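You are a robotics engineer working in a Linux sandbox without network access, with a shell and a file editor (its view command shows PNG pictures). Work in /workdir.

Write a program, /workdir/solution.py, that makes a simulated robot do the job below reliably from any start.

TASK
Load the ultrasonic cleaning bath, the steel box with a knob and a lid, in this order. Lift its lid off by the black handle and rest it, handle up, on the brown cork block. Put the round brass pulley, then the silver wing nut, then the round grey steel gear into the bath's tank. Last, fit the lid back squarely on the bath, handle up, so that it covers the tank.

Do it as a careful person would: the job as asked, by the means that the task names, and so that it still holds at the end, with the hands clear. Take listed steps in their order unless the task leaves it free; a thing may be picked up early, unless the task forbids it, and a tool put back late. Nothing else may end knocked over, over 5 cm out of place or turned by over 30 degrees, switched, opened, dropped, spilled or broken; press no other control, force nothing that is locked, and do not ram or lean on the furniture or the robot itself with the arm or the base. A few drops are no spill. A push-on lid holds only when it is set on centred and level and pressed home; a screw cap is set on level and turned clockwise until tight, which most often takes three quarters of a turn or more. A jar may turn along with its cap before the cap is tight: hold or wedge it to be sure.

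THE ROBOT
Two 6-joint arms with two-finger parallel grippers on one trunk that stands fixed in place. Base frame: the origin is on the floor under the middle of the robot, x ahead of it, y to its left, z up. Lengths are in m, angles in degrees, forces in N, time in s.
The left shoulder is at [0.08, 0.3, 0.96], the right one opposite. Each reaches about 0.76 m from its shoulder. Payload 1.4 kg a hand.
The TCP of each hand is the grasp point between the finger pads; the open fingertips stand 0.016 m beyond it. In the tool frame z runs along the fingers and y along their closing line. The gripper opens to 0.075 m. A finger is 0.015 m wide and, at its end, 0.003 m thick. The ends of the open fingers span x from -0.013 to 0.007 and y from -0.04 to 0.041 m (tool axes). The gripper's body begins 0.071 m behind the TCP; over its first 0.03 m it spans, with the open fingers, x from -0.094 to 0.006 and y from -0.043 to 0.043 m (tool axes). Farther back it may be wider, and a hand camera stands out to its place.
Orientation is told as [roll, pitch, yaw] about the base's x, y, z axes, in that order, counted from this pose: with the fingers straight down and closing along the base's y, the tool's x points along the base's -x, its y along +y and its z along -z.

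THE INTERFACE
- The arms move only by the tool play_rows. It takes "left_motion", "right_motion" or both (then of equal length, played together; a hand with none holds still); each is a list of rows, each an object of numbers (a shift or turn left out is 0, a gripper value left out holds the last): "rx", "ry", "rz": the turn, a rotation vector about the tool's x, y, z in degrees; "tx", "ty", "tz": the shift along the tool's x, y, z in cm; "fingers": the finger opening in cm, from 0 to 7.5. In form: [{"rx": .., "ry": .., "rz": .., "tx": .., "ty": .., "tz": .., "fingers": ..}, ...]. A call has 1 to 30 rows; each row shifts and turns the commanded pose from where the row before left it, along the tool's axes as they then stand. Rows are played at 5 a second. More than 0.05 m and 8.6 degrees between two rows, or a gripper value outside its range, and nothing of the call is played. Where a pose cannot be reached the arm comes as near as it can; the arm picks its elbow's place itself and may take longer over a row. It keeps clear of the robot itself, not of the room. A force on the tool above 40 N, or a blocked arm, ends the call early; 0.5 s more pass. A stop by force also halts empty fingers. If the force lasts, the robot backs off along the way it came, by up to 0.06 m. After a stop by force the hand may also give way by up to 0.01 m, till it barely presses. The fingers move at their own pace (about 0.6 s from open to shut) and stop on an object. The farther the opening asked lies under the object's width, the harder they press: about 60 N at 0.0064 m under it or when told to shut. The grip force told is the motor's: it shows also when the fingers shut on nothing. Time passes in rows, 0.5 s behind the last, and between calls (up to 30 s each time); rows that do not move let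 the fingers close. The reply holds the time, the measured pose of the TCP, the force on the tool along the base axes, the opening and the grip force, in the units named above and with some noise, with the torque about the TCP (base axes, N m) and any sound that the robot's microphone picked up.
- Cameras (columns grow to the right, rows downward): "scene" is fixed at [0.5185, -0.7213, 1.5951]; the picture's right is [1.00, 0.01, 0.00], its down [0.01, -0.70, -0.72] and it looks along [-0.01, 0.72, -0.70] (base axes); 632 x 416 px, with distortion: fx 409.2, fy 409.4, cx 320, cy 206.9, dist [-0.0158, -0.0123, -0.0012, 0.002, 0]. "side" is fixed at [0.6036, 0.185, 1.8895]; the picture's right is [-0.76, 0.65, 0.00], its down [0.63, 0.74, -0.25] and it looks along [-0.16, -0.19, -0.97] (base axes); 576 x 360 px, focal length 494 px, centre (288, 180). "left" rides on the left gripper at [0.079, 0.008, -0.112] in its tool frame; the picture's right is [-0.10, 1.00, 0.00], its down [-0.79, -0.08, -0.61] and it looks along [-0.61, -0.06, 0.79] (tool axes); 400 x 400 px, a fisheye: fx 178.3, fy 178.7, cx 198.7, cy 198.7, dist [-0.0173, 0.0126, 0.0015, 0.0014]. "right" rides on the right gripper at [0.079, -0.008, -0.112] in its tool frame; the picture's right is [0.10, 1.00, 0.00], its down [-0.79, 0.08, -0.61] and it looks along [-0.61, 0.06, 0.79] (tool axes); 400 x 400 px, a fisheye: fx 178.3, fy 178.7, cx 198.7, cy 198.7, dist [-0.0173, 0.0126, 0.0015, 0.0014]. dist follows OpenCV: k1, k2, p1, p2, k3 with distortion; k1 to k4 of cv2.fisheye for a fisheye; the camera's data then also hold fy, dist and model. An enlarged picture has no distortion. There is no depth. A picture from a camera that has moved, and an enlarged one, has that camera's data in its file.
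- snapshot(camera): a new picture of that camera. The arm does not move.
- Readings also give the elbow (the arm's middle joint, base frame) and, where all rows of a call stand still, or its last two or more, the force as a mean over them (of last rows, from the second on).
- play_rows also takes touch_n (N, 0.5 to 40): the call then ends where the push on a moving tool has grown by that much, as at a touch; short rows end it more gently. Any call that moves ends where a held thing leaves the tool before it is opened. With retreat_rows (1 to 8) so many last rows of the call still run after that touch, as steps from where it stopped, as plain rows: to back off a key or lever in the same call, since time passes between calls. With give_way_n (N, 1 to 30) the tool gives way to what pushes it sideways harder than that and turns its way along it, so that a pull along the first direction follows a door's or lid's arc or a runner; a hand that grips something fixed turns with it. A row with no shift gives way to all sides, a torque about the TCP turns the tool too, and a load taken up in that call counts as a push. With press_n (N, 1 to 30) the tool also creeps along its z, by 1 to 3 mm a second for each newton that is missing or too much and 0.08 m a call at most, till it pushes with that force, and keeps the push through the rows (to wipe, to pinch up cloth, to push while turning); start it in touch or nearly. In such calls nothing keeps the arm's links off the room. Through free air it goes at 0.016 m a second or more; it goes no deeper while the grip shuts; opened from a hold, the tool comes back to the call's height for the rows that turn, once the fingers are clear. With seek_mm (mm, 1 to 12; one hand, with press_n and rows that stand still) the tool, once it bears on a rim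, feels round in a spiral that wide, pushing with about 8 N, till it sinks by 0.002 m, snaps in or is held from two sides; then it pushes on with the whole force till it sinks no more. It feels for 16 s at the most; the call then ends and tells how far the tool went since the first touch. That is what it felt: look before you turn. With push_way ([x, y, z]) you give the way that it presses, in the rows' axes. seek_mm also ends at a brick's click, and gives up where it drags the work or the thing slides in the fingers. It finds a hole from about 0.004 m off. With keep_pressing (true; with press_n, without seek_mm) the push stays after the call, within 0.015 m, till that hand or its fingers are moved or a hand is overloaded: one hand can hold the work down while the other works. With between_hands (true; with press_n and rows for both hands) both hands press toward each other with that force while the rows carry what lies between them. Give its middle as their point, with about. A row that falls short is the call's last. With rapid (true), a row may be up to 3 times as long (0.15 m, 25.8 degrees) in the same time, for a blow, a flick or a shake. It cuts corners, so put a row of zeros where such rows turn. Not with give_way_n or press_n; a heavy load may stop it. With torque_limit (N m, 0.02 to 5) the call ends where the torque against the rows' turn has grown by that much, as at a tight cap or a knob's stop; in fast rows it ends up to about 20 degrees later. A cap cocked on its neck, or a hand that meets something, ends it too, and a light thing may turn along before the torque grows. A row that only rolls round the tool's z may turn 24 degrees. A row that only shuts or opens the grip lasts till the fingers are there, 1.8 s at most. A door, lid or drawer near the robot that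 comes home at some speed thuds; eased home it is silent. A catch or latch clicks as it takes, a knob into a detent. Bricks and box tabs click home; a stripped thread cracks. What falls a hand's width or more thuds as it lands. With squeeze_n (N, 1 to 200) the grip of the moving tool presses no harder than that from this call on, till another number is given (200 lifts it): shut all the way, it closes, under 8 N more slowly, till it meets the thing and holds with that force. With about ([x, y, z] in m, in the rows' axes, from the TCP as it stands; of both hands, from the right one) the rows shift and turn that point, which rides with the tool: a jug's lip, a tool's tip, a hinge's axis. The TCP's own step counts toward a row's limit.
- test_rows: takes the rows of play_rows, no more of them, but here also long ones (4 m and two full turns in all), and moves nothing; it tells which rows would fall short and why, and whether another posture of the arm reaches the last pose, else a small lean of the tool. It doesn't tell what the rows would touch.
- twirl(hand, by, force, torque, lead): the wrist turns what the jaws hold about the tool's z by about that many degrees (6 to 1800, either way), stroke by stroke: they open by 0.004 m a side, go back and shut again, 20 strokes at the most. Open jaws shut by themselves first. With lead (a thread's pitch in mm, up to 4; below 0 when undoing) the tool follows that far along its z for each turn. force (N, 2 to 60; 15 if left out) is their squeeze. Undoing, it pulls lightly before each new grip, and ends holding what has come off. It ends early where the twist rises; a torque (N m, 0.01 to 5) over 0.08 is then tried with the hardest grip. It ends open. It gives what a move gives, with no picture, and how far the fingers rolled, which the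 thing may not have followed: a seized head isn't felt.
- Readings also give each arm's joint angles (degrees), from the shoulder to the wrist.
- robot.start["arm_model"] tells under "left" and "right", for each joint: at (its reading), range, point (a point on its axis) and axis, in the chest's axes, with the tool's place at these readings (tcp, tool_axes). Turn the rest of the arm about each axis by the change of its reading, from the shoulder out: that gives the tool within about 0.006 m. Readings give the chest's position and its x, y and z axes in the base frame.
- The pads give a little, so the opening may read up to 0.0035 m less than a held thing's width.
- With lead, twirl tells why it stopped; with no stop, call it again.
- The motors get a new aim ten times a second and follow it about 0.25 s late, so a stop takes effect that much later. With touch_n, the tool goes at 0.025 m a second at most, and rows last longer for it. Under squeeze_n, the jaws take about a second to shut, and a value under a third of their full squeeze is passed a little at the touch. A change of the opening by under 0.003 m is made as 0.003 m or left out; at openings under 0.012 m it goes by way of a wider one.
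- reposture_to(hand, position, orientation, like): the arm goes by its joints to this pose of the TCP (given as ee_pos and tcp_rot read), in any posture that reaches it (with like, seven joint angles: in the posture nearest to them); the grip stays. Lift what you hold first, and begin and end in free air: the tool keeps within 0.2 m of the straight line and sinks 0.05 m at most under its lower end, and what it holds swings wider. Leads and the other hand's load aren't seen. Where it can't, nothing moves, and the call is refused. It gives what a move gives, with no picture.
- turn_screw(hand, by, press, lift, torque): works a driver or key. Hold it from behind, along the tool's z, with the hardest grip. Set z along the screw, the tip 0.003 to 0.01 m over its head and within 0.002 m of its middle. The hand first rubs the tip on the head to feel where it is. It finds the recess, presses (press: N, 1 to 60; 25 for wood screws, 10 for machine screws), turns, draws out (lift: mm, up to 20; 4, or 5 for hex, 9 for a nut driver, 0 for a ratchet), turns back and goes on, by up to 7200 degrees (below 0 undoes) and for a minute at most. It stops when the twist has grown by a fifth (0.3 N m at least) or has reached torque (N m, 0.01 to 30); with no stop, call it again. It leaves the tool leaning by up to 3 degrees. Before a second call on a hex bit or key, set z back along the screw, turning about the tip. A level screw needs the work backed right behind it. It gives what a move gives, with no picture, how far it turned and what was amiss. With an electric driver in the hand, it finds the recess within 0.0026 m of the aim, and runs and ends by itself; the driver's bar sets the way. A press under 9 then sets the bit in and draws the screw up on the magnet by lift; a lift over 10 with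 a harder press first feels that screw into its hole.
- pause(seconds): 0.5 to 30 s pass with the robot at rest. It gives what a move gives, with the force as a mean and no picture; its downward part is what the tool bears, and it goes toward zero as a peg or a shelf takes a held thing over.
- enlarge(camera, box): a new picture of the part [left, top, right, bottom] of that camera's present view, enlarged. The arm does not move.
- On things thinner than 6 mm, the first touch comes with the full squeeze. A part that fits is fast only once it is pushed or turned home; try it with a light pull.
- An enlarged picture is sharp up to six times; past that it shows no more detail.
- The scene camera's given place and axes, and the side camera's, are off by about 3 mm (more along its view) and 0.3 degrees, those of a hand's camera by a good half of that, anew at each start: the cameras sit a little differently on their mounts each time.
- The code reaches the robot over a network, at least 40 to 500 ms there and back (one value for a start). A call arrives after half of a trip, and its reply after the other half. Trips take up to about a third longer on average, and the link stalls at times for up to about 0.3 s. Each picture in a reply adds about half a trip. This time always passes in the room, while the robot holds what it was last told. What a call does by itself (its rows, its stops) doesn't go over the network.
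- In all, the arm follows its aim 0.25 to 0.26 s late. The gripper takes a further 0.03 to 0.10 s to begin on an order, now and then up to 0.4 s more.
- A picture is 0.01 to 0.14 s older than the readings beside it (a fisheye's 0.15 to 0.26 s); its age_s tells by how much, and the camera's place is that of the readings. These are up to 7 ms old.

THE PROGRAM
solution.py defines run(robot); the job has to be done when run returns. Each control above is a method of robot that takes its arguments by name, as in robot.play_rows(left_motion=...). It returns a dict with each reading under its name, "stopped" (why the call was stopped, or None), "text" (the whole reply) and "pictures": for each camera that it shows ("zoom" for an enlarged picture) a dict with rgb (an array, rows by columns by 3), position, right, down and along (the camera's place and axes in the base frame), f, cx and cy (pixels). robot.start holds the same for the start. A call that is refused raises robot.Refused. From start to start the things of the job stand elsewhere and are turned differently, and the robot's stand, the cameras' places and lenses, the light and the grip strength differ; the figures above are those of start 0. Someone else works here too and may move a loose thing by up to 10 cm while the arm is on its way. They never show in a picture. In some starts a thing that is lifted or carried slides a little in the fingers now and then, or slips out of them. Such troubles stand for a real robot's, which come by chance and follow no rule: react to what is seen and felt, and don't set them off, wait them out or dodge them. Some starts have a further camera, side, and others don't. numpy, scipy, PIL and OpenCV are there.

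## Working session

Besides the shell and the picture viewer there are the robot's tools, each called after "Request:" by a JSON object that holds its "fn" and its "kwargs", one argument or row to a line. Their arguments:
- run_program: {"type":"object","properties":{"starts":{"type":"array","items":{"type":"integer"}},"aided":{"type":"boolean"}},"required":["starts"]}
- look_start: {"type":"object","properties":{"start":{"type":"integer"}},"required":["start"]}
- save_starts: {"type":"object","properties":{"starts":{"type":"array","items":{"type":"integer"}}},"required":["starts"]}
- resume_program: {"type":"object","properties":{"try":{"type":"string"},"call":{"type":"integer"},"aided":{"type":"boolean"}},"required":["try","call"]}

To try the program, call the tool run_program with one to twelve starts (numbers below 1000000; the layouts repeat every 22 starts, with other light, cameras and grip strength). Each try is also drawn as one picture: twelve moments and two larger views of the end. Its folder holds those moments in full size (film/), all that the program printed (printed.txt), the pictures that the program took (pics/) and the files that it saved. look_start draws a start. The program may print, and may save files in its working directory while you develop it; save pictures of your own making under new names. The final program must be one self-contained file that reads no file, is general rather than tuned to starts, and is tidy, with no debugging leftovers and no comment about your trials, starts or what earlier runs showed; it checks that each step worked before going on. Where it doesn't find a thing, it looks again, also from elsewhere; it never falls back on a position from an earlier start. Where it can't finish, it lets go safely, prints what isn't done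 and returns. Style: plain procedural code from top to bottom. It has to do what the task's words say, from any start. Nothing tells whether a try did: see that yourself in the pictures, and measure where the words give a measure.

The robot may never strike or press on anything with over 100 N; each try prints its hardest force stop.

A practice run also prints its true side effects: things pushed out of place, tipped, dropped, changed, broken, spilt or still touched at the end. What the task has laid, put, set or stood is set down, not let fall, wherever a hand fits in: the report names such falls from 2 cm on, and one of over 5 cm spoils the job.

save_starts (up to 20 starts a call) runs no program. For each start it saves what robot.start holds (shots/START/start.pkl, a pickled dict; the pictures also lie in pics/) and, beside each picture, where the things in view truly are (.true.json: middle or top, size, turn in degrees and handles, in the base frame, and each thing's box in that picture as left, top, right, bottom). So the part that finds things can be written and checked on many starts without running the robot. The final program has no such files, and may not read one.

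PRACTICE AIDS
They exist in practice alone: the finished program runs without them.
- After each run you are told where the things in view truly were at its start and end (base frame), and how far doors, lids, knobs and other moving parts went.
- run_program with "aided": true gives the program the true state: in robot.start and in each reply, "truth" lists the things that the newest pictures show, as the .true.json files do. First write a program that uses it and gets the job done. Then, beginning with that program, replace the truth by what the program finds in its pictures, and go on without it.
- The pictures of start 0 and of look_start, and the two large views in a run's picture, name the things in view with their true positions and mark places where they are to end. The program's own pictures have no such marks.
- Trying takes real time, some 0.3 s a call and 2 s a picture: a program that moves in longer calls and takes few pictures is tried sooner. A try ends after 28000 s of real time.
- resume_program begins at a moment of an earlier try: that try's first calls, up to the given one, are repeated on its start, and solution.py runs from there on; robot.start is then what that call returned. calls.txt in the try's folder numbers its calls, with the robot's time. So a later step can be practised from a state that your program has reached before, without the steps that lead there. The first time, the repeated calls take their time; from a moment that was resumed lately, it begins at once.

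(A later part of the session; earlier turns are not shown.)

```bash
cd /workdir && cat src/d_room.py src/e_move.py src/f_look.py
```

```text
# ---------------------------------------------------------------- keeping clear

def finger(opening, side):
    """Points along the edges of one finger, in the tool's axes."""
    outer = [(0.008, 0.027, -0.05), (0.004, 0.003, 0.016), (-0.012, 0.003, 0.016), (-0.05, 0.017, -0.028), (-0.09, 0.027, -0.046)]
    inner = [(-0.012, 0, 0.016), (-0.05, 0, -0.028), (-0.094, 0, -0.046)]
    return (np.vstack([chain(outer, 0.012), chain(inner, 0.014)]) + Y * opening / 2) * [1, side, 1]


def hand_balls(opening):
    """The hand as rows of (x, y, z, radius) in the tool's axes: fingers, rail, motor and camera."""
    edges = np.vstack([finger(opening, 1), finger(opening, -1)]
                      + [rectangle(0.052, half, z, 0.014) - 0.044 * X for half, z in ((max(0.047, opening / 2 + 0.025), -0.057), (0.045, -0.08))])
    return np.vstack([np.c_[edges, np.zeros(len(edges))], chain([(-0.044, 0, -0.1, 0.031), (-0.044, 0, -0.17, 0.032)], 0.02),
                      chain([(-0.01, 0, -0.117, 0.008), (0.08, 0, -0.117, 0.012)], 0.02), (0.086, 0, -0.118, 0.025), (-0.082, 0, -0.088, 0.018)])


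def gaps(points, boxes):
    """Distance from each point to the nearest box (middle, yaw, half size); negative within one."""
    points, nearest = points.astype(np.float32), np.inf
    x, y, z = (np.ascontiguousarray(points[..., k]) for k in range(3))
    for middle, yaw, half in boxes:
        (mx, my, mz), (hx, hy, hz), cos, sin = map(float, middle), map(float, half), float(np.cos(yaw)), float(np.sin(yaw))
        a, b, c = np.abs((x - mx) * cos + (y - my) * sin) - hx, np.abs((y - my) * cos - (x - mx) * sin) - hy, np.abs(z - mz) - hz
        outside = np.sqrt(np.maximum(a, 0) ** 2 + np.maximum(b, 0) ** 2 + np.maximum(c, 0) ** 2)
        nearest = np.minimum(nearest, outside + np.minimum(np.maximum(np.maximum(a, b), c), 0))
    return nearest


def arm_balls(arm, q, balls):
    """Middles and radii of the balls that make up an arm and its hand."""
    p, R, links = forward(arm, q)
    share = np.linspace(0, 1, 6)[:, None]
    along = [links[..., k:k + 1, :] * (1 - share) + links[..., k + 1:k + 2, :] * share for k in (0, 1)]
    return np.concatenate([place(balls[:, :3], p, R), along[0][..., 3:5, :], along[1], links[..., 3:, :]], -2), np.r_[balls[:, 3], [0.055] * 8, 0.047]


def clearance(arm, q, balls, boxes):
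    """The least gap between the arm and the boxes; negative also where a joint is out of range."""
    slack = np.minimum(q - LOWEST, HIGHEST - q).min(-1)
    result, free = np.array(0.2 * slack - 0.1), slack > -0.02
    if free.any():
        points, radii = arm_balls(arm, q[free], balls)
        result[free] = np.clip((gaps(points, boxes) - radii).min(-1), -0.1, 0.012 + 0.5 * slack[free])
    return result


def box_on(pose, half, bottom, top, shift=(0, 0, 0)):
    middle = pose[:3] + turn(Z, pose[3]) @ shift
    return np.r_[middle[:2], (bottom + top) / 2], pose[3], np.r_[half, (top - bottom) / 2]


def obstacles(floor, without=()):
    """The robot's trunk, the bench up to the height floor, its crowded back and ends, and the things found so far."""
    bath = world['bath']
    behind = np.r_[bath[:3], 0]
    boxes = [((0, 0, 0.5), 0, (0.125, 0.45, 0.42)), ((0, 0, 1.3), 0, (0.07, 0.1, 0.4)), ((1.2, 0, floor - 0.5), 0, (1, 2, 0.5)),
             box_on(behind, (0.3, 0.22), BENCH, 1.4, (0.49, 0, 0)), box_on(behind, (0.3, 2), BENCH, 1.1, (0.6, 0, 0)),
             box_on(behind, (0.3, 0.3), BENCH, 1.0, (0.2, 0.98, 0)), box_on(behind, (0.3, 0.3), BENCH, 0.93, (0.35, -0.88, 0)),
             box_on(bath, (0.135, 0.094), BENCH, BENCH + 0.04), box_on(bath, (0.055, 0.108), BENCH, BENCH + 0.05)]
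    if 'bath' not in without:
        boxes.append(box_on(bath, (0.135, 0.088), BENCH, BATH_TOP))
    if 'lid' in world and 'lid' not in without:
        lid = world['lid']
        boxes += [box_on(lid, (0.131, 0.084), lid[2] - 0.01, lid[2]), box_on(lid, (0.04, 0.005), lid[2], lid[2] + 0.028)]
    return boxes + [box_on(part['pose'], part['size'] / 2, BENCH, BENCH + PART_HEIGHT) for name, part in world['parts'].items() if name not in without]


def between(waypoints, count):
    """count joint settings on each straight run from one waypoint to the next; the waypoints are the last axis but one."""
    share = np.linspace(0, 1, count + 1)[1:, None]
    runs = waypoints[..., :-1, None, :] * (1 - share) + waypoints[..., 1:, None, :] * share
    return runs.reshape(waypoints.shape[:-2] + (-1, 6))


def route(arm, start, goal, balls, boxes, margin):
    """Waypoints from start to goal that keep the margin to each box, or the ends' own gaps near them. None if there are none."""
    def room(q):
        points, radii = arm_balls(arm, q, balls)
        return np.stack([(gaps(points, [box]) - radii).min(-1) for box in boxes], -1)

    def free(q):
        needed = [gap - 0.002 + 0.03 * np.abs(q - end).max(-1)[:, None] for end, gap in zip((start, goal), at_ends)]
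        return (room(q) >= np.minimum(margin, np.minimum(*needed))).all(-1)

    def clear(a, b):
        q = np.linspace(a, b, int(np.abs(b - a).max() / 0.03) + 2)
        return free(q[::6]).all() and free(q).all()

    at_ends = room(np.array([start, goal]))
    if at_ends[1].min() < 0:
        return None
    if clear(start, goal):
        return [goal]
    share = RNG.uniform(0, 1, (900, 1))
    vias = np.clip(start * (1 - share) + goal * share + RNG.normal(size=(900, 6)) * RNG.uniform(0.05, 0.7, (900, 1)), LOWEST, HIGHEST)
    vias = vias[free(vias)]
    firsts, lasts = [], []
    for via in vias[np.argsort(np.linalg.norm(vias - start, axis=1) + np.linalg.norm(vias - goal, axis=1))]:
        if clear(start, via):
            firsts.append(via)
        if clear(via, goal):
            lasts.append(via)
        if firsts and lasts and firsts[-1] is lasts[-1]:
            return [via, goal]
    return next(([a, b, goal] for a, b in itertools.product(firsts[:25], lasts[:25]) if clear(a, b)), None)


# ---------------------------------------------------------------- moving

def read_pose(arm):
    reading, name = world['reading'], arm['name']
    return np.array(reading[name + '_ee_pos']), Rotation.from_euler('xyz', reading[name + '_tcp_rot'], degrees=True).as_matrix() @ DOWN


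def read_joints(arm):
    return inverse(dict(arm, base=SHOULDERS[arm['name']]), *read_pose(arm))


def true_joints(arm):
    q = read_joints(arm)
    return q + joint_error(arm, q, arm['error'])


def hand_pose(arm):
    return forward(arm, true_joints(arm))[:2]


def opening(arm):
    return world['reading'][arm['name'] + '_gripper_width']


def holds(arm, least=0.0012, most=0.045):
    return least < opening(arm) < most and world['reading'][arm['name'] + '_grasp_force'] > 5


def take_aim(arm, aim):
    """Give the arm a known aim again, since a stop leaves it unknown."""
    p, R, _ = forward(dict(arm, base=SHOULDERS[arm['name']]), aim)
    try:
        world['reading'] = world['robot'].reposture_to(hand=arm['name'], position=p.tolist(), like=np.insert(np.degrees(aim), 2, 0).tolist(),
                                                       orientation=Rotation.from_matrix(R @ DOWN).as_euler('xyz', degrees=True).tolist())
        arm['aim'] = aim
    except world['robot'].Refused as refusal:
        print('STOP aim', refusal)  # DEV
        arm['aim'], arm['heading'] = read_joints(arm), np.zeros(6)


def play(arm, rows, aim):
    """Play rows that leave the arm with this aim. False if they are stopped or refused."""
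    lead = np.clip(arm['aim'] - read_joints(arm), -0.02, 0.02)
    for k in range(0, len(rows), 30):
        try:
            world['reading'] = world['robot'].play_rows(**{arm['name'] + '_motion': rows[k:k + 30]})
            stopped = world['reading']['stopped']
        except world['robot'].Refused as refusal:
            stopped = str(refusal)
        if stopped:
            print('STOP', stopped, np.degrees(read_joints(arm)), opening(arm))  # DEV
            take_aim(arm, read_joints(arm) + lead)
            return False
    arm['aim'] = aim
    return True


def aim_along(arm, aims, pace):
    """Lead the arm's aim through these joint settings, by about pace metres a row."""
    q = between(np.array([arm['aim'], *aims]), 40)
    p, R, _ = forward(arm, np.vstack([arm['aim'], q]))
    turns = Rotation.from_matrix(flip(R[:-1]) @ R[1:]).magnitude()
    effort = np.r_[0, np.cumsum(np.maximum(np.linalg.norm(np.diff(p, axis=0), axis=1), 0.33 * turns) + 1e-9)]
    time = np.linspace(0, 1, int(1.6 * effort[-1] / pace) + 4)
    marks = effort[-1] * (time - 0.6 * np.sin(2 * np.pi * time) / (2 * np.pi))
    p, R, _ = forward(arm, np.array([np.interp(marks, effort, angles) for angles in np.vstack([arm['aim'], q]).T]).T)
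    shifts = np.einsum('nji,nj->ni', R[:-1], np.diff(p, axis=0)) * 100
    turns = Rotation.from_matrix(flip(R[:-1]) @ R[1:]).as_rotvec(degrees=True)
    return play(arm, [dict(zip(('tx', 'ty', 'tz', 'rx', 'ry', 'rz'), row)) for row in np.c_[shifts, turns].tolist()] + [{'tx': 0.0}], aims[-1])


def follow(arm, waypoints, pace=0.046):
    """Move through true joint settings, aiming ahead of each joint by what its friction and the load take."""
    here = read_joints(arm)
    lead, aims = np.clip(arm['aim'] - here, -0.07, 0.07), []
    for waypoint in waypoints:
        goal = waypoint - joint_error(arm, waypoint - arm['error'][:6], arm['error'])
        heading = np.where(np.abs(goal - here) > 0.002, np.sign(goal - here), arm['heading'])
        lead = lead + FRICTION * (heading - arm['heading'])
        aims += [here + 0.1 * (goal - here) + lead, goal + lead]
        here, arm['heading'] = goal, heading
    return aim_along(arm, aims, pace)


def miss(arm, goal):
    """How far the hand is from a goal: at the fingertips or, where that is more, at the gripper's body."""
    p, R, _ = forward(arm, np.array([true_joints(arm), goal]))
    points = place(np.array([[0, 0, 0.01], [-0.044, 0.03, -0.06], [-0.044, -0.03, -0.06]]), p, R)
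    return np.linalg.norm(points[0] - points[1], axis=1).max()


def settle(arm, goal, tolerance=0.002, pace=0.012, tries=7):
    """Go to a goal nearby and correct, ever more softly, until the readings show the hand there."""
    for _, share in enumerate(0.9 * 0.85 ** np.arange(tries)):
        _L.write('S %s %d %d %s\n' % (arm['name'], _N[0], _, ' '.join('%.3f' % v for v in np.r_[miss(arm, goal) * 1000, np.degrees(true_joints(arm) - goal), arm['heading'], np.degrees(arm['aim'] - read_joints(arm)), np.degrees(goal)])))  # DEV
        if miss(arm, goal) < tolerance or not follow(arm, [share * goal + (1 - share) * true_joints(arm)], pace):
            break
    return miss(arm, goal) < tolerance + 0.003


def relax(arm):
    """Aim at where the arm stands, so that it neither pushes nor lifts."""
    arm['heading'] = np.zeros(6)
    aim_along(arm, [read_joints(arm)], 0.006)


def touch_down(arm, depth):
    """Lower the hand until something bears it, by depth at the most, and leave it resting there."""
    p, R, _ = forward(arm, read_joints(arm))
    borne = False
    for drop in np.arange(0.015, depth + 0.015, 0.005):
        aim_along(arm, [inverse(arm, p - drop * Z, R)], 0.006)
        borne = forward(arm, read_joints(arm))[0][2] - (p[2] - drop) > 0.0135
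        if borne:
            break
    print('  touch', borne, round(drop, 3), (forward(arm, read_joints(arm))[0] - p) * 1000, world['reading'][arm['name'] + '_contact_force'])  # DEV
    relax(arm)
    return borne


def set_fingers(arm, width):
    play(arm, [{'fingers': 100 * min(width, 0.075)}], arm['aim'])


def travel(arm, goal, margin=0.03, load=np.zeros((0, 4)), pace=0.046):
    """Go to a goal by a clear way."""
    margin += 0 if arm['calibrated'] else 0.025
    path = route(arm, true_joints(arm), goal, np.vstack([hand_balls(opening(arm)), load]), obstacles(BENCH + 0.025), margin)
    if path and len(load): _p = forward(arm, between(np.array([true_joints(arm), *path]), 30))[0] * 1000; print('  route', len(path), 'x', _p[0, 0].round(), _p[:, 0].min().round(), 'edge', round(world['bath'][0] * 1000 - 150), 'top', _p[:, 2].max().round(), 'y', _p[[0, -1], 1], _p[:, 1].min().round(), _p[:, 1].max().round())  # DEV
    return path is not None and follow(arm, path, pace)


def park(arm):
    return np.abs(true_joints(arm) - PARKED).max() < 0.2 or travel(arm, PARKED)


# ---------------------------------------------------------------- looking

def prepare(picture, arm=None):
    """A picture with its camera's true pose, and the pixels masked that its own hand or the lens's rim hides."""
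    picture = dict(picture, position=np.array(picture['position']), hidden=np.zeros(picture['rgb'].shape[:2], bool),
                   axes=np.array([picture['right'], picture['down'], picture['along']]).T)
    if arm is not None:
        p, R = read_pose(arm)
        body = np.vstack([rectangle(0.052, 0.055, -0.05, 0.02) - 0.044 * X, circle(0.04, -0.14) - 0.044 * X])
        for points in (finger(opening(arm), 1), finger(opening(arm), -1), body):
            picture['hidden'] |= cover(picture, place(np.vstack([points + 0.002 * step for step in (X, -X, Y, -Y, Z)]), p, R))
        if picture.get('model') == 'fisheye':
            rows, columns = np.indices(picture['hidden'].shape)
            picture['hidden'] |= np.hypot(columns - picture['cx'], rows - picture['cy']) > 0.475 * len(rows)
        picture['joints'] = read_joints(arm)
        arm['mount'] = R.T @ (picture['position'] - p), R.T @ picture['axes']
        picture['position'], picture['axes'] = camera_pose(arm, picture['joints'], arm['mount'], arm['error'])
    return picture


def snapshot(camera):
    return prepare(world['robot'].snapshot(camera=camera)['pictures'][camera], world['arms'].get(camera))


def enlarge(camera, points):
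    """An enlarged picture of the space round these points, or None if the camera doesn't face it."""
    arm, frame = world['arms'].get(camera), prepare(world['robot'].start['pictures'][camera])
    if arm is not None:
        frame['position'], frame['axes'] = camera_pose(arm, read_joints(arm), arm['mount'], arm['error'])
    pixels, size = project(frame, points), frame['rgb'].shape[1::-1]
    low, high = np.clip(pixels.min(0), 0, size).astype(int), np.clip(pixels.max(0) + 1, 0, size).astype(int)
    if (high - low).min() < 10:
        return None
    return prepare(world['robot'].enlarge(camera=camera, box=np.r_[low, high].tolist())['pictures']['zoom'], arm)


def around(pose, reach, rise=0.02):
    """Points that enclose the space within reach of a pose."""
    return np.vstack([circle(reach, z) for z in (-rise, rise)]) + pose[:3]


def fixed_pictures(points):
    pictures = [enlarge(camera, points) for camera in world['robot'].start['pictures'] if camera not in world['arms']]
    return [picture for picture in pictures if picture is not None]


def sight(arm, q, points):
    """For a hand camera at joints q: how far within its free view each point lies (radians), and the rays from the camera to them."""
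    p, R, _ = forward(arm, q)
    rays = points - (p + R @ arm['mount'][0])[..., None, :]
    own = rays @ R / np.linalg.norm(rays, axis=-1, keepdims=True)
    return np.minimum(1.05 - np.arccos(np.clip(own @ arm['mount'][1][:, 2], -1, 1)), np.arctan2(own[..., 0], own[..., 2]) + 0.5), rays


def survey_postures(arm, target, count):
    """Postures as unlike each other as can be, from all of which the hand camera looks down at the target."""
    q = np.radians(RNG.uniform([-40, -40, 30, -60, 35, -100], [75, 70, 140, 80, 145, 100], (60000, 6)))
    q = q[sight(arm, q, target)[0][:, 0] > 0.25]
    rays = sight(arm, q, target)[1][:, 0]
    distance = np.linalg.norm(rays, axis=1)
    q = q[np.argsort(2 * np.maximum(distance - 0.33, 0) - np.minimum(-rays[:, 2] / distance, 0.6))[:4000]]
    q = q[clearance(arm, q, hand_balls(0.075), obstacles(BENCH + 0.05)) > 0.065][:250]
    chosen = list(q[:1])
    while 0 < len(chosen) < count:
        chosen.append(q[np.linalg.norm((q[:, None] - chosen) * [2, 1, 1, 1, 1, 0.5], axis=-1).min(1).argmax()])
    return sorted(chosen, key=lambda q: q[5])


def calibrate(arm, outline, pose):
    """Learn the errors of an arm's readings from its own camera, then tie the arm to a thing whose pose is known."""
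    pictures = []
    for _ in range(3):
        for q in survey_postures(arm, pose[:3], 8):
            if travel(arm, q):
                pictures.append(snapshot(arm['name']))
        if len(pictures) < 5:
            continue
        arm['error'], matches = fit_arm_error(arm, pictures)
        for picture in pictures:
            picture['position'], picture['axes'] = camera_pose(arm, picture['joints'], arm['mount'], arm['error'])
        seen, score = fit_outline(pictures, outline, pose, [0.045, 0.045, 0.03, 0.06, 0, 0])
        arm['error'][0] -= arm['side'] * (pose[3] - seen[3])
        arm['base'] = pose[:3] - turn(Z, pose[3] - seen[3]) @ (seen[:3] - arm['base'])
        arm['calibrated'] = matches > 150 and score > 0.15
        print('calib', arm['name'], matches, round(score, 2), (pose - seen)[:4] * [1000, 1000, 1000, 57.3], np.degrees(arm['error'][:6]))  # DEV
        if arm['calibrated']:
            break
    return arm['calibrated']
```

```bash
cd /workdir && cat src/g_plan.py src/h_find.py
```

```text
# ---------------------------------------------------------------- planning

def leaning(yaw, sideways, forwards):
    """Tool axes that close across the direction yaw, leaning sideways and forwards of straight down."""
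    return turn(Z, yaw) @ turn(X, sideways) @ turn(Y, -forwards) @ DOWN


def plan_view(arm, points, distance):
    """Joints from which the hand camera looks steeply down at the points, past the bath's walls; None if there are none."""
    balls, boxes, here = hand_balls(opening(arm)), obstacles(BENCH + 0.025), true_joints(arm)

    def score(q, _):
        within, rays = sight(arm, q, points)
        away = np.linalg.norm(rays.mean(1), axis=-1)
        blocked = gaps(points[:, None] - np.linspace(0.1, 1, 12)[:, None] * rays[:, :, None], tank_walls()).min(-1) < 0
        return (-rays[..., 2].mean(1) / away - 3 * np.abs(away - distance) + (5 * np.minimum(within - 0.15, 0) - blocked).mean(1)
                - 0.03 * np.abs(q - here).max(-1) + 30 * np.minimum(clearance(arm, q, balls, boxes) - 0.035, 0))

    q = optimise(score, LOWEST, HIGHEST, 6000)[0]
    return q if clearance(arm, q[None], balls, boxes)[0] > 0.02 and sight(arm, q, points)[0].mean() > 0.1 else None


def stand_off(R):
    """Two shifts that back a hand off the handle: first within the fingers' plane, then also upward."""
    way = Z - R[..., 1] * R[..., 2, 1:2] - R[..., 2]
    way = 0.022 * way / np.linalg.norm(way, axis=-1, keepdims=True)
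    return way, way + 0.033 * Z


def carry_poses(source, target):
    """The lid's way, for many targets: up, across well above the bath, and down."""
    top = BATH_TOP + 0.035
    corners = np.stack([np.broadcast_to(source, target.shape)] * 2 + [target] * 2, -2)
    corners[..., 1:3, 2], corners[..., 1:3, 4:] = top, 0
    return np.concatenate([corners[..., :1, :], between(corners, 6)], -2)


def plan_lid(arm, source, support, spare):
    """A grip on the handle, and a pose for the lid on the support, that the arm can go between.

    spare is how far the lid may lie along and across the support from its middle; with none, it also lies square.
    """
    hand, boxes = hand_balls(LID_OPENING), obstacles(BENCH + 0.01, ('lid',))
    lid = rectangle(0.131, 0.084, 0, 0.015)
    plate = [((0, 0, -0.05), 0, (0.131, 0.084, 0.05))]

    def unpack(x):
        sideways, forwards, back, along, across, yaw = x.T
        grip_R = leaning(np.pi * np.round(back), sideways, forwards)
        lower_corner = np.where(forwards[:, None] > 0, [0.004, 0, 0.016], [-0.012, 0, 0.016])
        grip_p = HANDLE_HEIGHT * Z - np.einsum('nij,nj->ni', grip_R, lower_corner) + 0.012 * leaning(np.pi * np.round(back), sideways, 0) @ Z
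        yaw = source[3] + yaw
        yaw = yaw if any(spare) else support[3] + np.pi * np.round((yaw - support[3]) / np.pi)
        middle = support[:3] + np.c_[along * spare[0], across * spare[1], 0 * along] @ turn(Z, support[3]).T
        return grip_p, grip_R, np.c_[middle, yaw, 0 * yaw, 0 * yaw]

    def score(x, _):
        grip_p, grip_R, target = unpack(x)
        p, R = poses(carry_poses(source, target)[:, ::3])
        hand_p, hand_R = p + np.einsum('nkij,nj->nki', R, grip_p), R @ grip_R[:, None]
        ends_p, ends_R = hand_p[:, [0, -1]], hand_R[:, [0, -1]]
        q = inverse(arm, np.hstack([hand_p, ends_p + stand_off(ends_R)[1]]), np.hstack([hand_R, ends_R]))
        on_lid = (gaps(place(hand[:, :3], grip_p, grip_R), plate) - hand[:, 3]).min(-1)
        room = np.minimum(clearance(arm, q, hand, boxes).min(-1), np.minimum(q - LOWEST, HIGHEST - q).min((1, 2)) * 0.15)
        beside = gaps(place(lid, p[:, -1], R[:, -1]), boxes).min(-1) if any(spare) else 1
        edge = np.minimum(0.055 - np.abs(x[:, 3]) * spare[0], 0.031 - np.abs(x[:, 4]) * spare[1])
        least = np.minimum(np.minimum(room, 3 * on_lid + 0.01), np.minimum(beside, edge))
        off_middle = np.linalg.norm(x[:, 3:5] * spare, axis=1)
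        return (np.minimum(least, 0.015) + 0.1 * (np.minimum(room, 0.025) + 3 * on_lid - off_middle)
                - 0.0005 * np.abs(target[:, 3] - source[3]) - 0.003 * np.abs(x[:, 0]))

    best, rating = optimise(score, [-1.1, -0.6, -0.49, -1, -1, -2.2], [1.1, 0.85, 1.49, 1, 1, 2.2], 5000, 300, 12)
    grip_p, grip_R, target = unpack(best[None])
    print('  lid plan', arm['name'], round(rating * 1000, 1), np.degrees(best[[0, 1, 5]]), best[3:5] * spare * 1000)  # DEV
    return ((grip_p[0], grip_R[0]), target[0]) if rating > 0 else None


def pick_opening(part):
    return min(max(part['size'] * [0.5, 1]) + 0.017, 0.06)


def plan_pick(arm, name, part):
    """The tool's pose with the open fingertips on the bench either side of a part; None if the arm can't get there."""
    pose, round_part = part['pose'], part['size'][0] < 1.25 * part['size'][1]
    hand = hand_balls(pick_opening(part))
    tips, body = hand[hand[:, 2] > -0.025], hand[hand[:, 2] <= -0.025]
    low, high = obstacles(BENCH - 0.1, (name,)), obstacles(BENCH, (name,))

    def unpack(x):
        R = leaning(pose[3] + x[:, 0], x[:, 1], x[:, 2])
        p = pose[:3] - np.einsum('nij,nj->ni', R, np.c_[-0.004 + 0.008 * x[:, 2], 0 * x[:, 2], 0 * x[:, 2] + 0.016])
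        p[:, 2] += BENCH - place(tips[:, :3], p, R)[..., 2].min(-1)
        return p, R

    def score(x, _):
        p, R = unpack(x)
        q = inverse(arm, p[:, None] + np.outer([-0.01, 0.045], Z), R[:, None])
        least = np.minimum(clearance(arm, q[:, 0], tips, low) + 0.006, clearance(arm, q, body, high).min(-1) + 0.005)
        askew = 0 if round_part else np.abs(np.sin(x[:, 0]))
        bend = np.minimum(q[:, 1, 2], 1.0)
        return (np.minimum(least, 0.02) - 0.05 * np.maximum(askew - 0.55, 0) - 0.008 * askew - 0.03 * np.abs(x[:, 1]) + 0.004 * bend
                - 0.004 * np.abs(x[:, 2] - 0.15) - 0.002)

    lean = 0.12 if round_part else 0.3
    best, rating = optimise(score, [-np.pi, -lean, -0.5], [np.pi, lean, 0.85], 4000, 300)
    p, R = unpack(best[None])
    print('  pick plan', arm['name'], round(rating * 1000, 1), np.degrees(best))  # DEV
    return (p[0], R[0]) if rating > 0 else None


def tank_walls():
    bath = world['bath']
    return ([box_on(bath, (0.014, 0.088), BENCH, BATH_TOP, (0.121 * end, 0, 0)) for end in (1, -1)]
            + [box_on(bath, (0.135, 0.014), BENCH, BATH_TOP, (0, 0.074 * side, 0)) for side in (1, -1)]
            + [box_on(bath, (0.135, 0.088), BENCH, TANK_FLOOR - 0.007)])


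def plan_tank(arm, held, width):
    """Joint waypoints that lower a part, held at this point of the tool, from over the bath to the tank's floor, and their rating.

    Where the hand doesn't fit so far in, the way ends a little higher. The waypoints are None if there is no way.
    """
    bath = world['bath']
    balls = np.vstack([hand_balls(width + 0.008), np.c_[circle(0.011, 0, 8) + held, np.full(9, 0.008)]])
    boxes = (tank_walls() + obstacles(BENCH + 0.025)[2:5]
             + [box_on(np.r_[spot, 0], (0.01, 0.01), BENCH, TANK_FLOOR + 0.008) for spot in world['loaded']])
    whole_bath = [box_on(bath, (0.135, 0.088), BENCH, BATH_TOP)]
    taken = [((spot - bath[:3]) @ turn(Z, bath[3]))[:2] for spot in world['loaded']]

    def way(x, heights):
        """x: yaw, two leans, place and height over the floor at the bottom; then how these six differ at the top."""
        pose = x[:, None, :6] + np.array(heights)[:, None] ** [2, 2, 2, 2, 2, 1] * x[:, None, 6:]
        R = leaning(bath[3] + pose[..., 0], pose[..., 1], pose[..., 2])
        middle = pose[..., 3:] @ turn(Z, bath[3]).T + np.r_[bath[:2], TANK_FLOOR + PART_HEIGHT / 2]
        return inverse(arm, middle - R @ held, R)

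    def whole_way(x, count):
        q = way(x, [1, 0.74, 0.5, 0.3, 0.13, 0])
        return np.hstack([q[:, :1], between(q, count)])

    def score(x, q):
        room = clearance(arm, q, balls, boxes)
        crowded = sum(np.maximum(0.045 - np.linalg.norm(x[:, 3:5] - spot, axis=1), 0) for spot in taken)
        return (np.minimum(room.min(-1), 0.012) + 2 * np.minimum(room.min(-1) - 0.007, 0) + 0.1 * np.minimum(room, 0.025).mean(-1)
                - 0.06 * crowded - 0.1 * x[:, 5] - 0.4 * np.maximum(x[:, 5] - 0.016, 0))

    def score_way(x, _):
        q = whole_way(x, 2)
        return score(x, q) + 2 * np.minimum(clearance(arm, q[:, 0], balls, whole_bath) - 0.018, 0)

    spread = np.array([np.pi / 4, 0.8, 0.3, 0.085, 0.04, 0.016])
    bottoms = [optimise(lambda x, _: score(x, way(np.c_[x, 0 * x], [0])), middle - spread, middle + spread, 3000, 300, 18)
               for middle in itertools.product(np.arange(4) * np.pi / 2, [0], [-0.4, 0.2, 0.8], [0], [0], [0.018])]
    spread, plans = np.array([0.06, 0.06, 0.06, 0.005, 0.005, 0.003, 0.4, 0.6, 0.6, 0.08, 0.08, 0.035]), []
    for bottom, _ in sorted(bottoms, key=lambda found: -found[1])[:4]:
        middle = np.r_[bottom, np.zeros(5), 0.16]
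        plans.append(optimise(score_way, middle - spread, middle + spread, 1000, 150, 24))
    best, rating = max(plans, key=lambda plan: plan[1])
    q = whole_way(best[None], 3)[0]
    room = clearance(arm, q, balls, boxes)
    print('  tank plan', arm['name'], np.array([p[1] for p in plans]) * 1000, np.degrees(best[:3]), best[3:6] * 1000, (room[::3] * 1000).round(), room.min().round(4) * 1000, best[11].round(3))  # DEV
    return q if room.min() > 0.001 and clearance(arm, q[:1], balls, whole_bath)[0] > 0.008 else None, rating


# ---------------------------------------------------------------- finding things

def look_at(arm, middle, radius, distance):
    """Bring the hand camera over the space round a point; False if it can't get there."""
    q = plan_view(arm, circle(radius, 0, 5)[1:] + middle, distance)
    return q is not None and travel(arm, q)


def hide_bath(picture):
    """The picture with the pixels masked whose rays meet the bath."""
    p, R = poses(world['bath'])
    rays = viewing_rays(picture, np.indices(picture['hidden'].shape[::-1]).T) @ (picture['axes'].T @ R)
    corners = np.array([(-0.137, -0.09, BENCH + 0.005 - p[2]), (0.137, 0.09, 0)])
    meets = (corners - (picture['position'] - p) @ R) / (rays[:, :, None] + 1e-12)
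    return dict(picture, hidden=picture['hidden'] | (meets.max(2).min(-1) > np.maximum(meets.min(2).max(-1), 0)))


def find_closed_bath():
    """The lid's pose on the bath. The fixed camera that shows it best is the reference from then on."""
    for cameras in (world['fixed'], world['fixed'] + list(world['arms'])):
        fits = {camera: fit_outline([snapshot(camera)], LID, [0.52, 0, BATH_TOP + LID_THICKNESS, 0, 0, 0], [0.28, 0.42, 0, 1.7, 0, 0], first=50000)
                for camera in cameras}
        world['reference'] = max(world['fixed'], key=lambda camera: fits[camera][1])
        lid, score = max(fits.values(), key=lambda fit: fit[1])
        print('closed', {c: round(f[1], 2) for c, f in fits.items()})  # DEV
        if score > 0.25:
            return lid
        for arm in world['arms'].values():
            p, R = hand_pose(arm)
            follow(arm, [inverse(arm, np.r_[p[:2], 1.03], R), LOOKOUT])
    return None


def refit(outline, pose, reach=0.02):
    """A flat thing's pose near a guess, from an enlarged picture of the reference camera, and how clearly it shows."""
    picture = enlarge(world['reference'], around(pose, 0.16 + reach))
    return fit_outline([picture], outline, pose, [reach, reach, 0, 4 * reach, 0, 0], first=int(200000 * reach))


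def find_open_bath(guess):
    """Note the pose of the bath's rim, seen with the arms out of the way. False if it isn't seen."""
    for arm in world['arms'].values():
        park(arm)
    for reach in (0.03, 0.13):
        rim, score = refit(RIM, guess, reach)
        print('rim', (rim - guess)[:4] * [1000, 1000, 1000, 57.3], round(score, 2))  # DEV
        if score > 0.3:
            world['bath'] = rim
            return True
    return False


def find_block(arm):
    """The pose of the block's top: roughly from the fixed cameras, else by looking round the bath; then from right above."""
    bath = world['bath']
    beside = np.r_[bath[:2] + [-0.04, 0.28], BLOCK_TOP, 0, 0, 0]
    guesses = [fit_outline([hide_bath(picture)], BLOCK, beside, [0.15, 0.2, 0, 1.7, 0, 0], WARM, first=15000)
               for picture in fixed_pictures(around(beside, 0.28))]
    print('  block guesses', [(g[:2] * 1000, round(s, 2)) for g, s in guesses])  # DEV
    spots = [guess[:3] for guess, score in sorted(guesses, key=lambda fit: -fit[1]) if score > 0.27]
    for spot in spots[:1] + [np.r_[bath[:2] + shift, BLOCK_TOP] for shift in ((-0.05, 0.25), (0, 0.38), (0.08, 0.25), (-0.15, 0.1), (-0.05, -0.26))]:
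        for _ in range(2):
            if not look_at(arm, spot, 0.07, 0.25):
                break
            picture = hide_bath(snapshot(arm['name']))
            block, score = fit_outline([picture], BLOCK, np.r_[spot, 0, 0, 0], [0.15, 0.15, 0, 1.7, 0, 0], WARM, first=15000)
            warmth = sample(shade(picture, X - Z, 1), project(picture, place(rectangle(0.04, 0.018, 0, 0.01), *poses(block))))
            print('  block', block[:4] * [1000, 1000, 1000, 57.3], round(score, 2), np.sort(warmth)[[2, 12, -3]].astype(float).round(2).tolist())  # DEV
            if score < 0.25 or np.mean(warmth > 0.25) < 0.7:
                break
            if score > 0.35 and np.linalg.norm(block[:3] - spot) < 0.06:
                return block
            spot = block[:3]
    return None


def find_lid(arm):
    """The lid's pose as the arm's own camera sees it: near its last place, or wherever a fixed camera finds it."""
    levels = np.array([BENCH, BLOCK_TOP, BATH_TOP]) + LID_THICKNESS
    for attempt in range(3):
        lid = world['lid']
        if attempt:
            park(arm)
            fits = [fit_outline([snapshot(camera)], LID, np.r_[lid[:2], 0.88, 0, 0, 0], [0.25, 0.35, 0.1, 1.7, 0.3, 0.3], first=100000)
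                    for camera in world['fixed']]
            lid = max(fits, key=lambda fit: fit[1])[0]
        if not look_at(arm, lid[:3], 0.09, 0.27):
            continue
        picture = snapshot(arm['name'])
        flat, flat_score = max((fit_outline([picture], LID, np.r_[lid[:2], z, lid[3], 0, 0], [0.12, 0.12, 0, 1.6, 0, 0], first=20000) for z in levels),
                               key=lambda fit: fit[1])
        free, free_score = fit_outline([picture], LID, flat, [0.04, 0.04, 0.05, 0.2, 0.45, 0.45], first=30000)
        print('  lid', flat[:4] * [1000, 1000, 1000, 57.3], round(flat_score, 2), (free - flat) * [1000, 1000, 1000, 57.3, 57.3, 57.3], round(free_score, 2))  # DEV
        if max(flat_score, free_score) > 0.28:
            world['lid'] = free if np.abs(free[4:]).max() > 0.1 and free_score > flat_score + 0.03 else flat
            return world['lid']
    return None


def ground(pose, half_x, half_y):
    """A level grid of points round a pose, a millimetre apart."""
    x, y = np.meshgrid(np.arange(-half_x, half_x, 0.001), np.arange(-half_y, half_y, 0.001))
    return np.stack([x, y, 0 * x], -1) @ turn(Z, pose[3]).T + pose[:3]


def patches(picture, middle, reach):
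    """The small things within the arms' reach that stand out from the green mat round a point, as seen from above."""
    grid = ground(np.r_[middle, 0], reach, reach)
    pixels = project(picture, grid)
    blur = max(0.5, 0.0004 * picture['f'] / np.linalg.norm(picture['position'] - middle))
    stark, warm, green = (sample(shade(picture, tint, size), pixels) for tint, size in ((NOT_GREEN, blur), (X - Z, blur), (Y - X, 3 * blur)))
    if np.isfinite(green).sum() < 500:
        return []
    mat = cv2.morphologyEx(np.uint8(green > np.clip(np.nanpercentile(green, 90) / 2, 0.08, 0.16)), cv2.MORPH_OPEN, np.ones((9, 9)))
    if not mat.any():
        return []
    bench = cv2.fillConvexPoly(np.zeros_like(mat), cv2.convexHull(cv2.findNonZero(mat)), 1)
    mask = bench * (stark > np.median(stark[mat > 0]) + 0.65)
    mask = cv2.morphologyEx(mask, cv2.MORPH_CLOSE, cv2.getStructuringElement(cv2.MORPH_ELLIPSE, (5, 5)))
    found = []
    for contour in cv2.findContours(mask, cv2.RETR_EXTERNAL, cv2.CHAIN_APPROX_NONE)[0]:
        inside = cv2.drawContours(np.zeros_like(mask), [contour], 0, 1, -1) > 0
        if 40 < inside.sum() < 2200:
            rows, columns = np.nonzero(inside)
            axes = np.linalg.eigh(np.cov(columns, rows))[1][:, ::-1]
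            found.append({'pose': np.r_[grid[rows, columns].mean(0), np.arctan2(axes[1, 0], axes[0, 0]), 0, 0],
                          'size': (np.ptp(np.c_[columns, rows] @ axes, axis=0) + 1) / 1000, 'area': inside.sum(), 'warm': np.nanmedian(warm[inside]),
                          'fill': cv2.contourArea(cv2.convexHull(contour)) / max(np.prod(cv2.minAreaRect(contour)[1]), 1)})
    return [patch for patch in found if min(np.linalg.norm(patch['pose'][:3] - shoulder) for shoulder in SHOULDERS.values()) < 0.72]


def unlikeness(name, patch):
    """How much a patch differs from the part, which may have tipped over once it was handled: under 1 for a good likeness."""
    return min(np.linalg.norm([*np.log(1000 * patch['size'] / [length, width]) / [0.35, 0.45], np.log(patch['area'] / area) / 0.9,
                               (patch['warm'] - warm) / 0.25, max(patch['fill'] - fill, 0) / 0.06])
               for length, width, area, warm, fill in PARTS[name][:1 + (name in world['handled'])])


def likeliest(name, found, limit):
    """The patches that might be the part and look no more like another, best first."""
    found = [patch for patch in found if unlikeness(name, patch) <= min(limit, *(unlikeness(other, patch) for other in world['waiting']))]
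    return sorted(found, key=lambda patch: unlikeness(name, patch))


def bench_spots():
    """Middles of the stretches of bench along the bath's front, nearest to its right first."""
    return [np.r_[world['bath'][:2] + shift, BENCH + 0.008] for shift in ((-0.02, -0.26), (-0.12, -0.1), (0, -0.45), (-0.12, 0.15), (-0.02, 0.35))]


def note_parts(found, limit):
    """Note where these patches show the parts that are still to be loaded and not yet found."""
    for name in world['waiting']:
        for patch in likeliest(name, found, limit)[:1]:
            world['parts'].setdefault(name, patch)
        print('  note', name, [(p['pose'][:2] * 1000, round(unlikeness(name, p), 1)) for p in likeliest(name, found, 2.2)[:3]])  # DEV


def find_part(arm, name):
    """Note the part as seen from right above, and return the camera's place. None if it isn't seen anywhere."""
    for spot in ([world['parts'][name]['pose'][:3]] if name in world['parts'] else []) + bench_spots():
        if not look_at(arm, spot, 0.04, 0.2):
            continue
        overview = patches(hide_bath(snapshot(arm['name'])), spot, 0.2)
        note_parts(overview, 1.0)
        for patch in likeliest(name, overview, 2.2)[:3]:
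            middle = patch['pose'][:3]
            within, rays = sight(arm, true_joints(arm), middle)
            if (within[0] < 0.1 or rays[0, 2] > -0.93 * np.linalg.norm(rays)) and not look_at(arm, middle, 0.04, 0.2):
                continue
            picture = enlarge(arm['name'], around(patch['pose'], 0.04, 0.01))
            found = [] if picture is None else patches(hide_bath(picture), middle, 0.05)
            print('  close', name, [(p['pose'][:4] * [1000, 1000, 1000, 57.3], (p['size'] * 1000).round(), p['area'], round(p['warm'], 2), round(p['fill'], 2), round(unlikeness(name, p), 1)) for p in likeliest(name, found, 9)[:1]])  # DEV
            for part in likeliest(name, found, 1.3)[:1]:
                world['parts'][name] = part
                return picture['position']
    world['parts'].pop(name, None)
    return None


def find_shared_spot(arm, name, part):
    """The part as it would lie on bare mat where both arms can handle it; None if no such place is seen."""
    arms, bath = list(world['arms'].values()), world['bath']
    spots = RNG.uniform([bath[0] - 0.13, -0.3, BENCH, -np.pi, 0, 0], [bath[0] + 0.05, 0.3, BENCH, np.pi, 0, 0], (600, 6))
    spots = spots[gaps(spots[:, :3], obstacles(BENCH - 0.1, (name,))) > 0.06]
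    spots = spots[np.argsort(np.max([np.linalg.norm(spots[:, :3] - each['base'], axis=1) for each in arms], 0))]
    disc = np.vstack([circle(radius, 0) for radius in np.arange(0, 0.036, 0.005)])
    for middle in spots[:60:20]:
        if not look_at(arm, middle[:3], 0.05, 0.22):
            continue
        picture = hide_bath(snapshot(arm['name']))
        stark = sample(shade(picture, NOT_GREEN, 0.7), project(picture, spots[:, None, :3] + disc))
        near = np.linalg.norm((spots - middle)[:, :2], axis=1) < 0.12
        bare = near & (np.abs(stark - np.nanpercentile(stark[near], 35)).max(1) < 0.5)
        print('  shared', middle[:2], near.sum(), bare.sum())  # DEV
        for spot in spots[bare][:8]:
            moved = dict(part, pose=spot + [0, 0, 0.008, 0, 0, 0])
            if all(plan_pick(each, name, moved) for each in arms):
                return moved
    return None


def tank_floor():
    return ground(world['bath'] + [0, 0, TANK_FLOOR + 0.008 - BATH_TOP, 0, 0, 0], 0.107, 0.06)


def look_into_tank(arm, view):
    """The tank's floor as the hand camera sees it from the joints view; None if the arm can't get there."""
    if view is None or not travel(arm, view):
        return None
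    settle(arm, view)
    seen, score = fit_outline([snapshot(arm['name'])], RIM, world['bath'], [0.03, 0.03, 0, 0.1, 0, 0], first=8000)  # DEV
    print('  rim', (seen - world['bath'])[:4] * [1000, 1000, 1000, 57.3], round(score, 2))  # DEV
    picture = enlarge(arm['name'], tank_floor()[::17, ::19].reshape(-1, 3))
    return None if picture is None else sample(shade(picture, BRIGHT, 0.8), project(picture, tank_floor()))


def newcomer(before, after):
    """Where the tank's floor shows a thing that wasn't there before; None if it shows none."""
    if before is None or after is None:
        return None
    after, nearby = after - np.nanmedian(after - before), np.ones((5, 5))
    changed = np.maximum(after - cv2.dilate(before, nearby), cv2.erode(before, nearby) - after) > 0.08
    area = cv2.boxFilter(np.float32(changed), -1, (31, 31), normalize=False, borderType=cv2.BORDER_CONSTANT)
    print('  newcomer', area.max(), changed.sum())  # DEV
    _P.append(dict(floors=(before, after)))  # DEV
    return tank_floor()[area > 0.9 * area.max()].mean(0) if area.max() > 130 else None


def off_ray(point, camera, target):
    """How far a point lies from the ray that leads from a camera to a target."""
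    return np.linalg.norm(np.cross(point - camera, target - camera)) / np.linalg.norm(target - camera)


def cross_rays(pose, cameras, points):
    """The pose, shifted to where a ray from afar and a surer one from nearby meet, at about its own height."""
    weights, total = [np.outer(Z, Z) / 0.003 ** 2], Z * pose[2] / 0.003 ** 2
    for camera, point, spread in zip(cameras, points, (0.002, 0.0007)):
        ray = (point - camera) / np.linalg.norm(point - camera)
        weights.append((np.eye(3) - np.outer(ray, ray)) / spread ** 2)
        total = total + weights[-1] @ point
    return np.r_[np.linalg.solve(sum(weights), total), pose[3:]]
```

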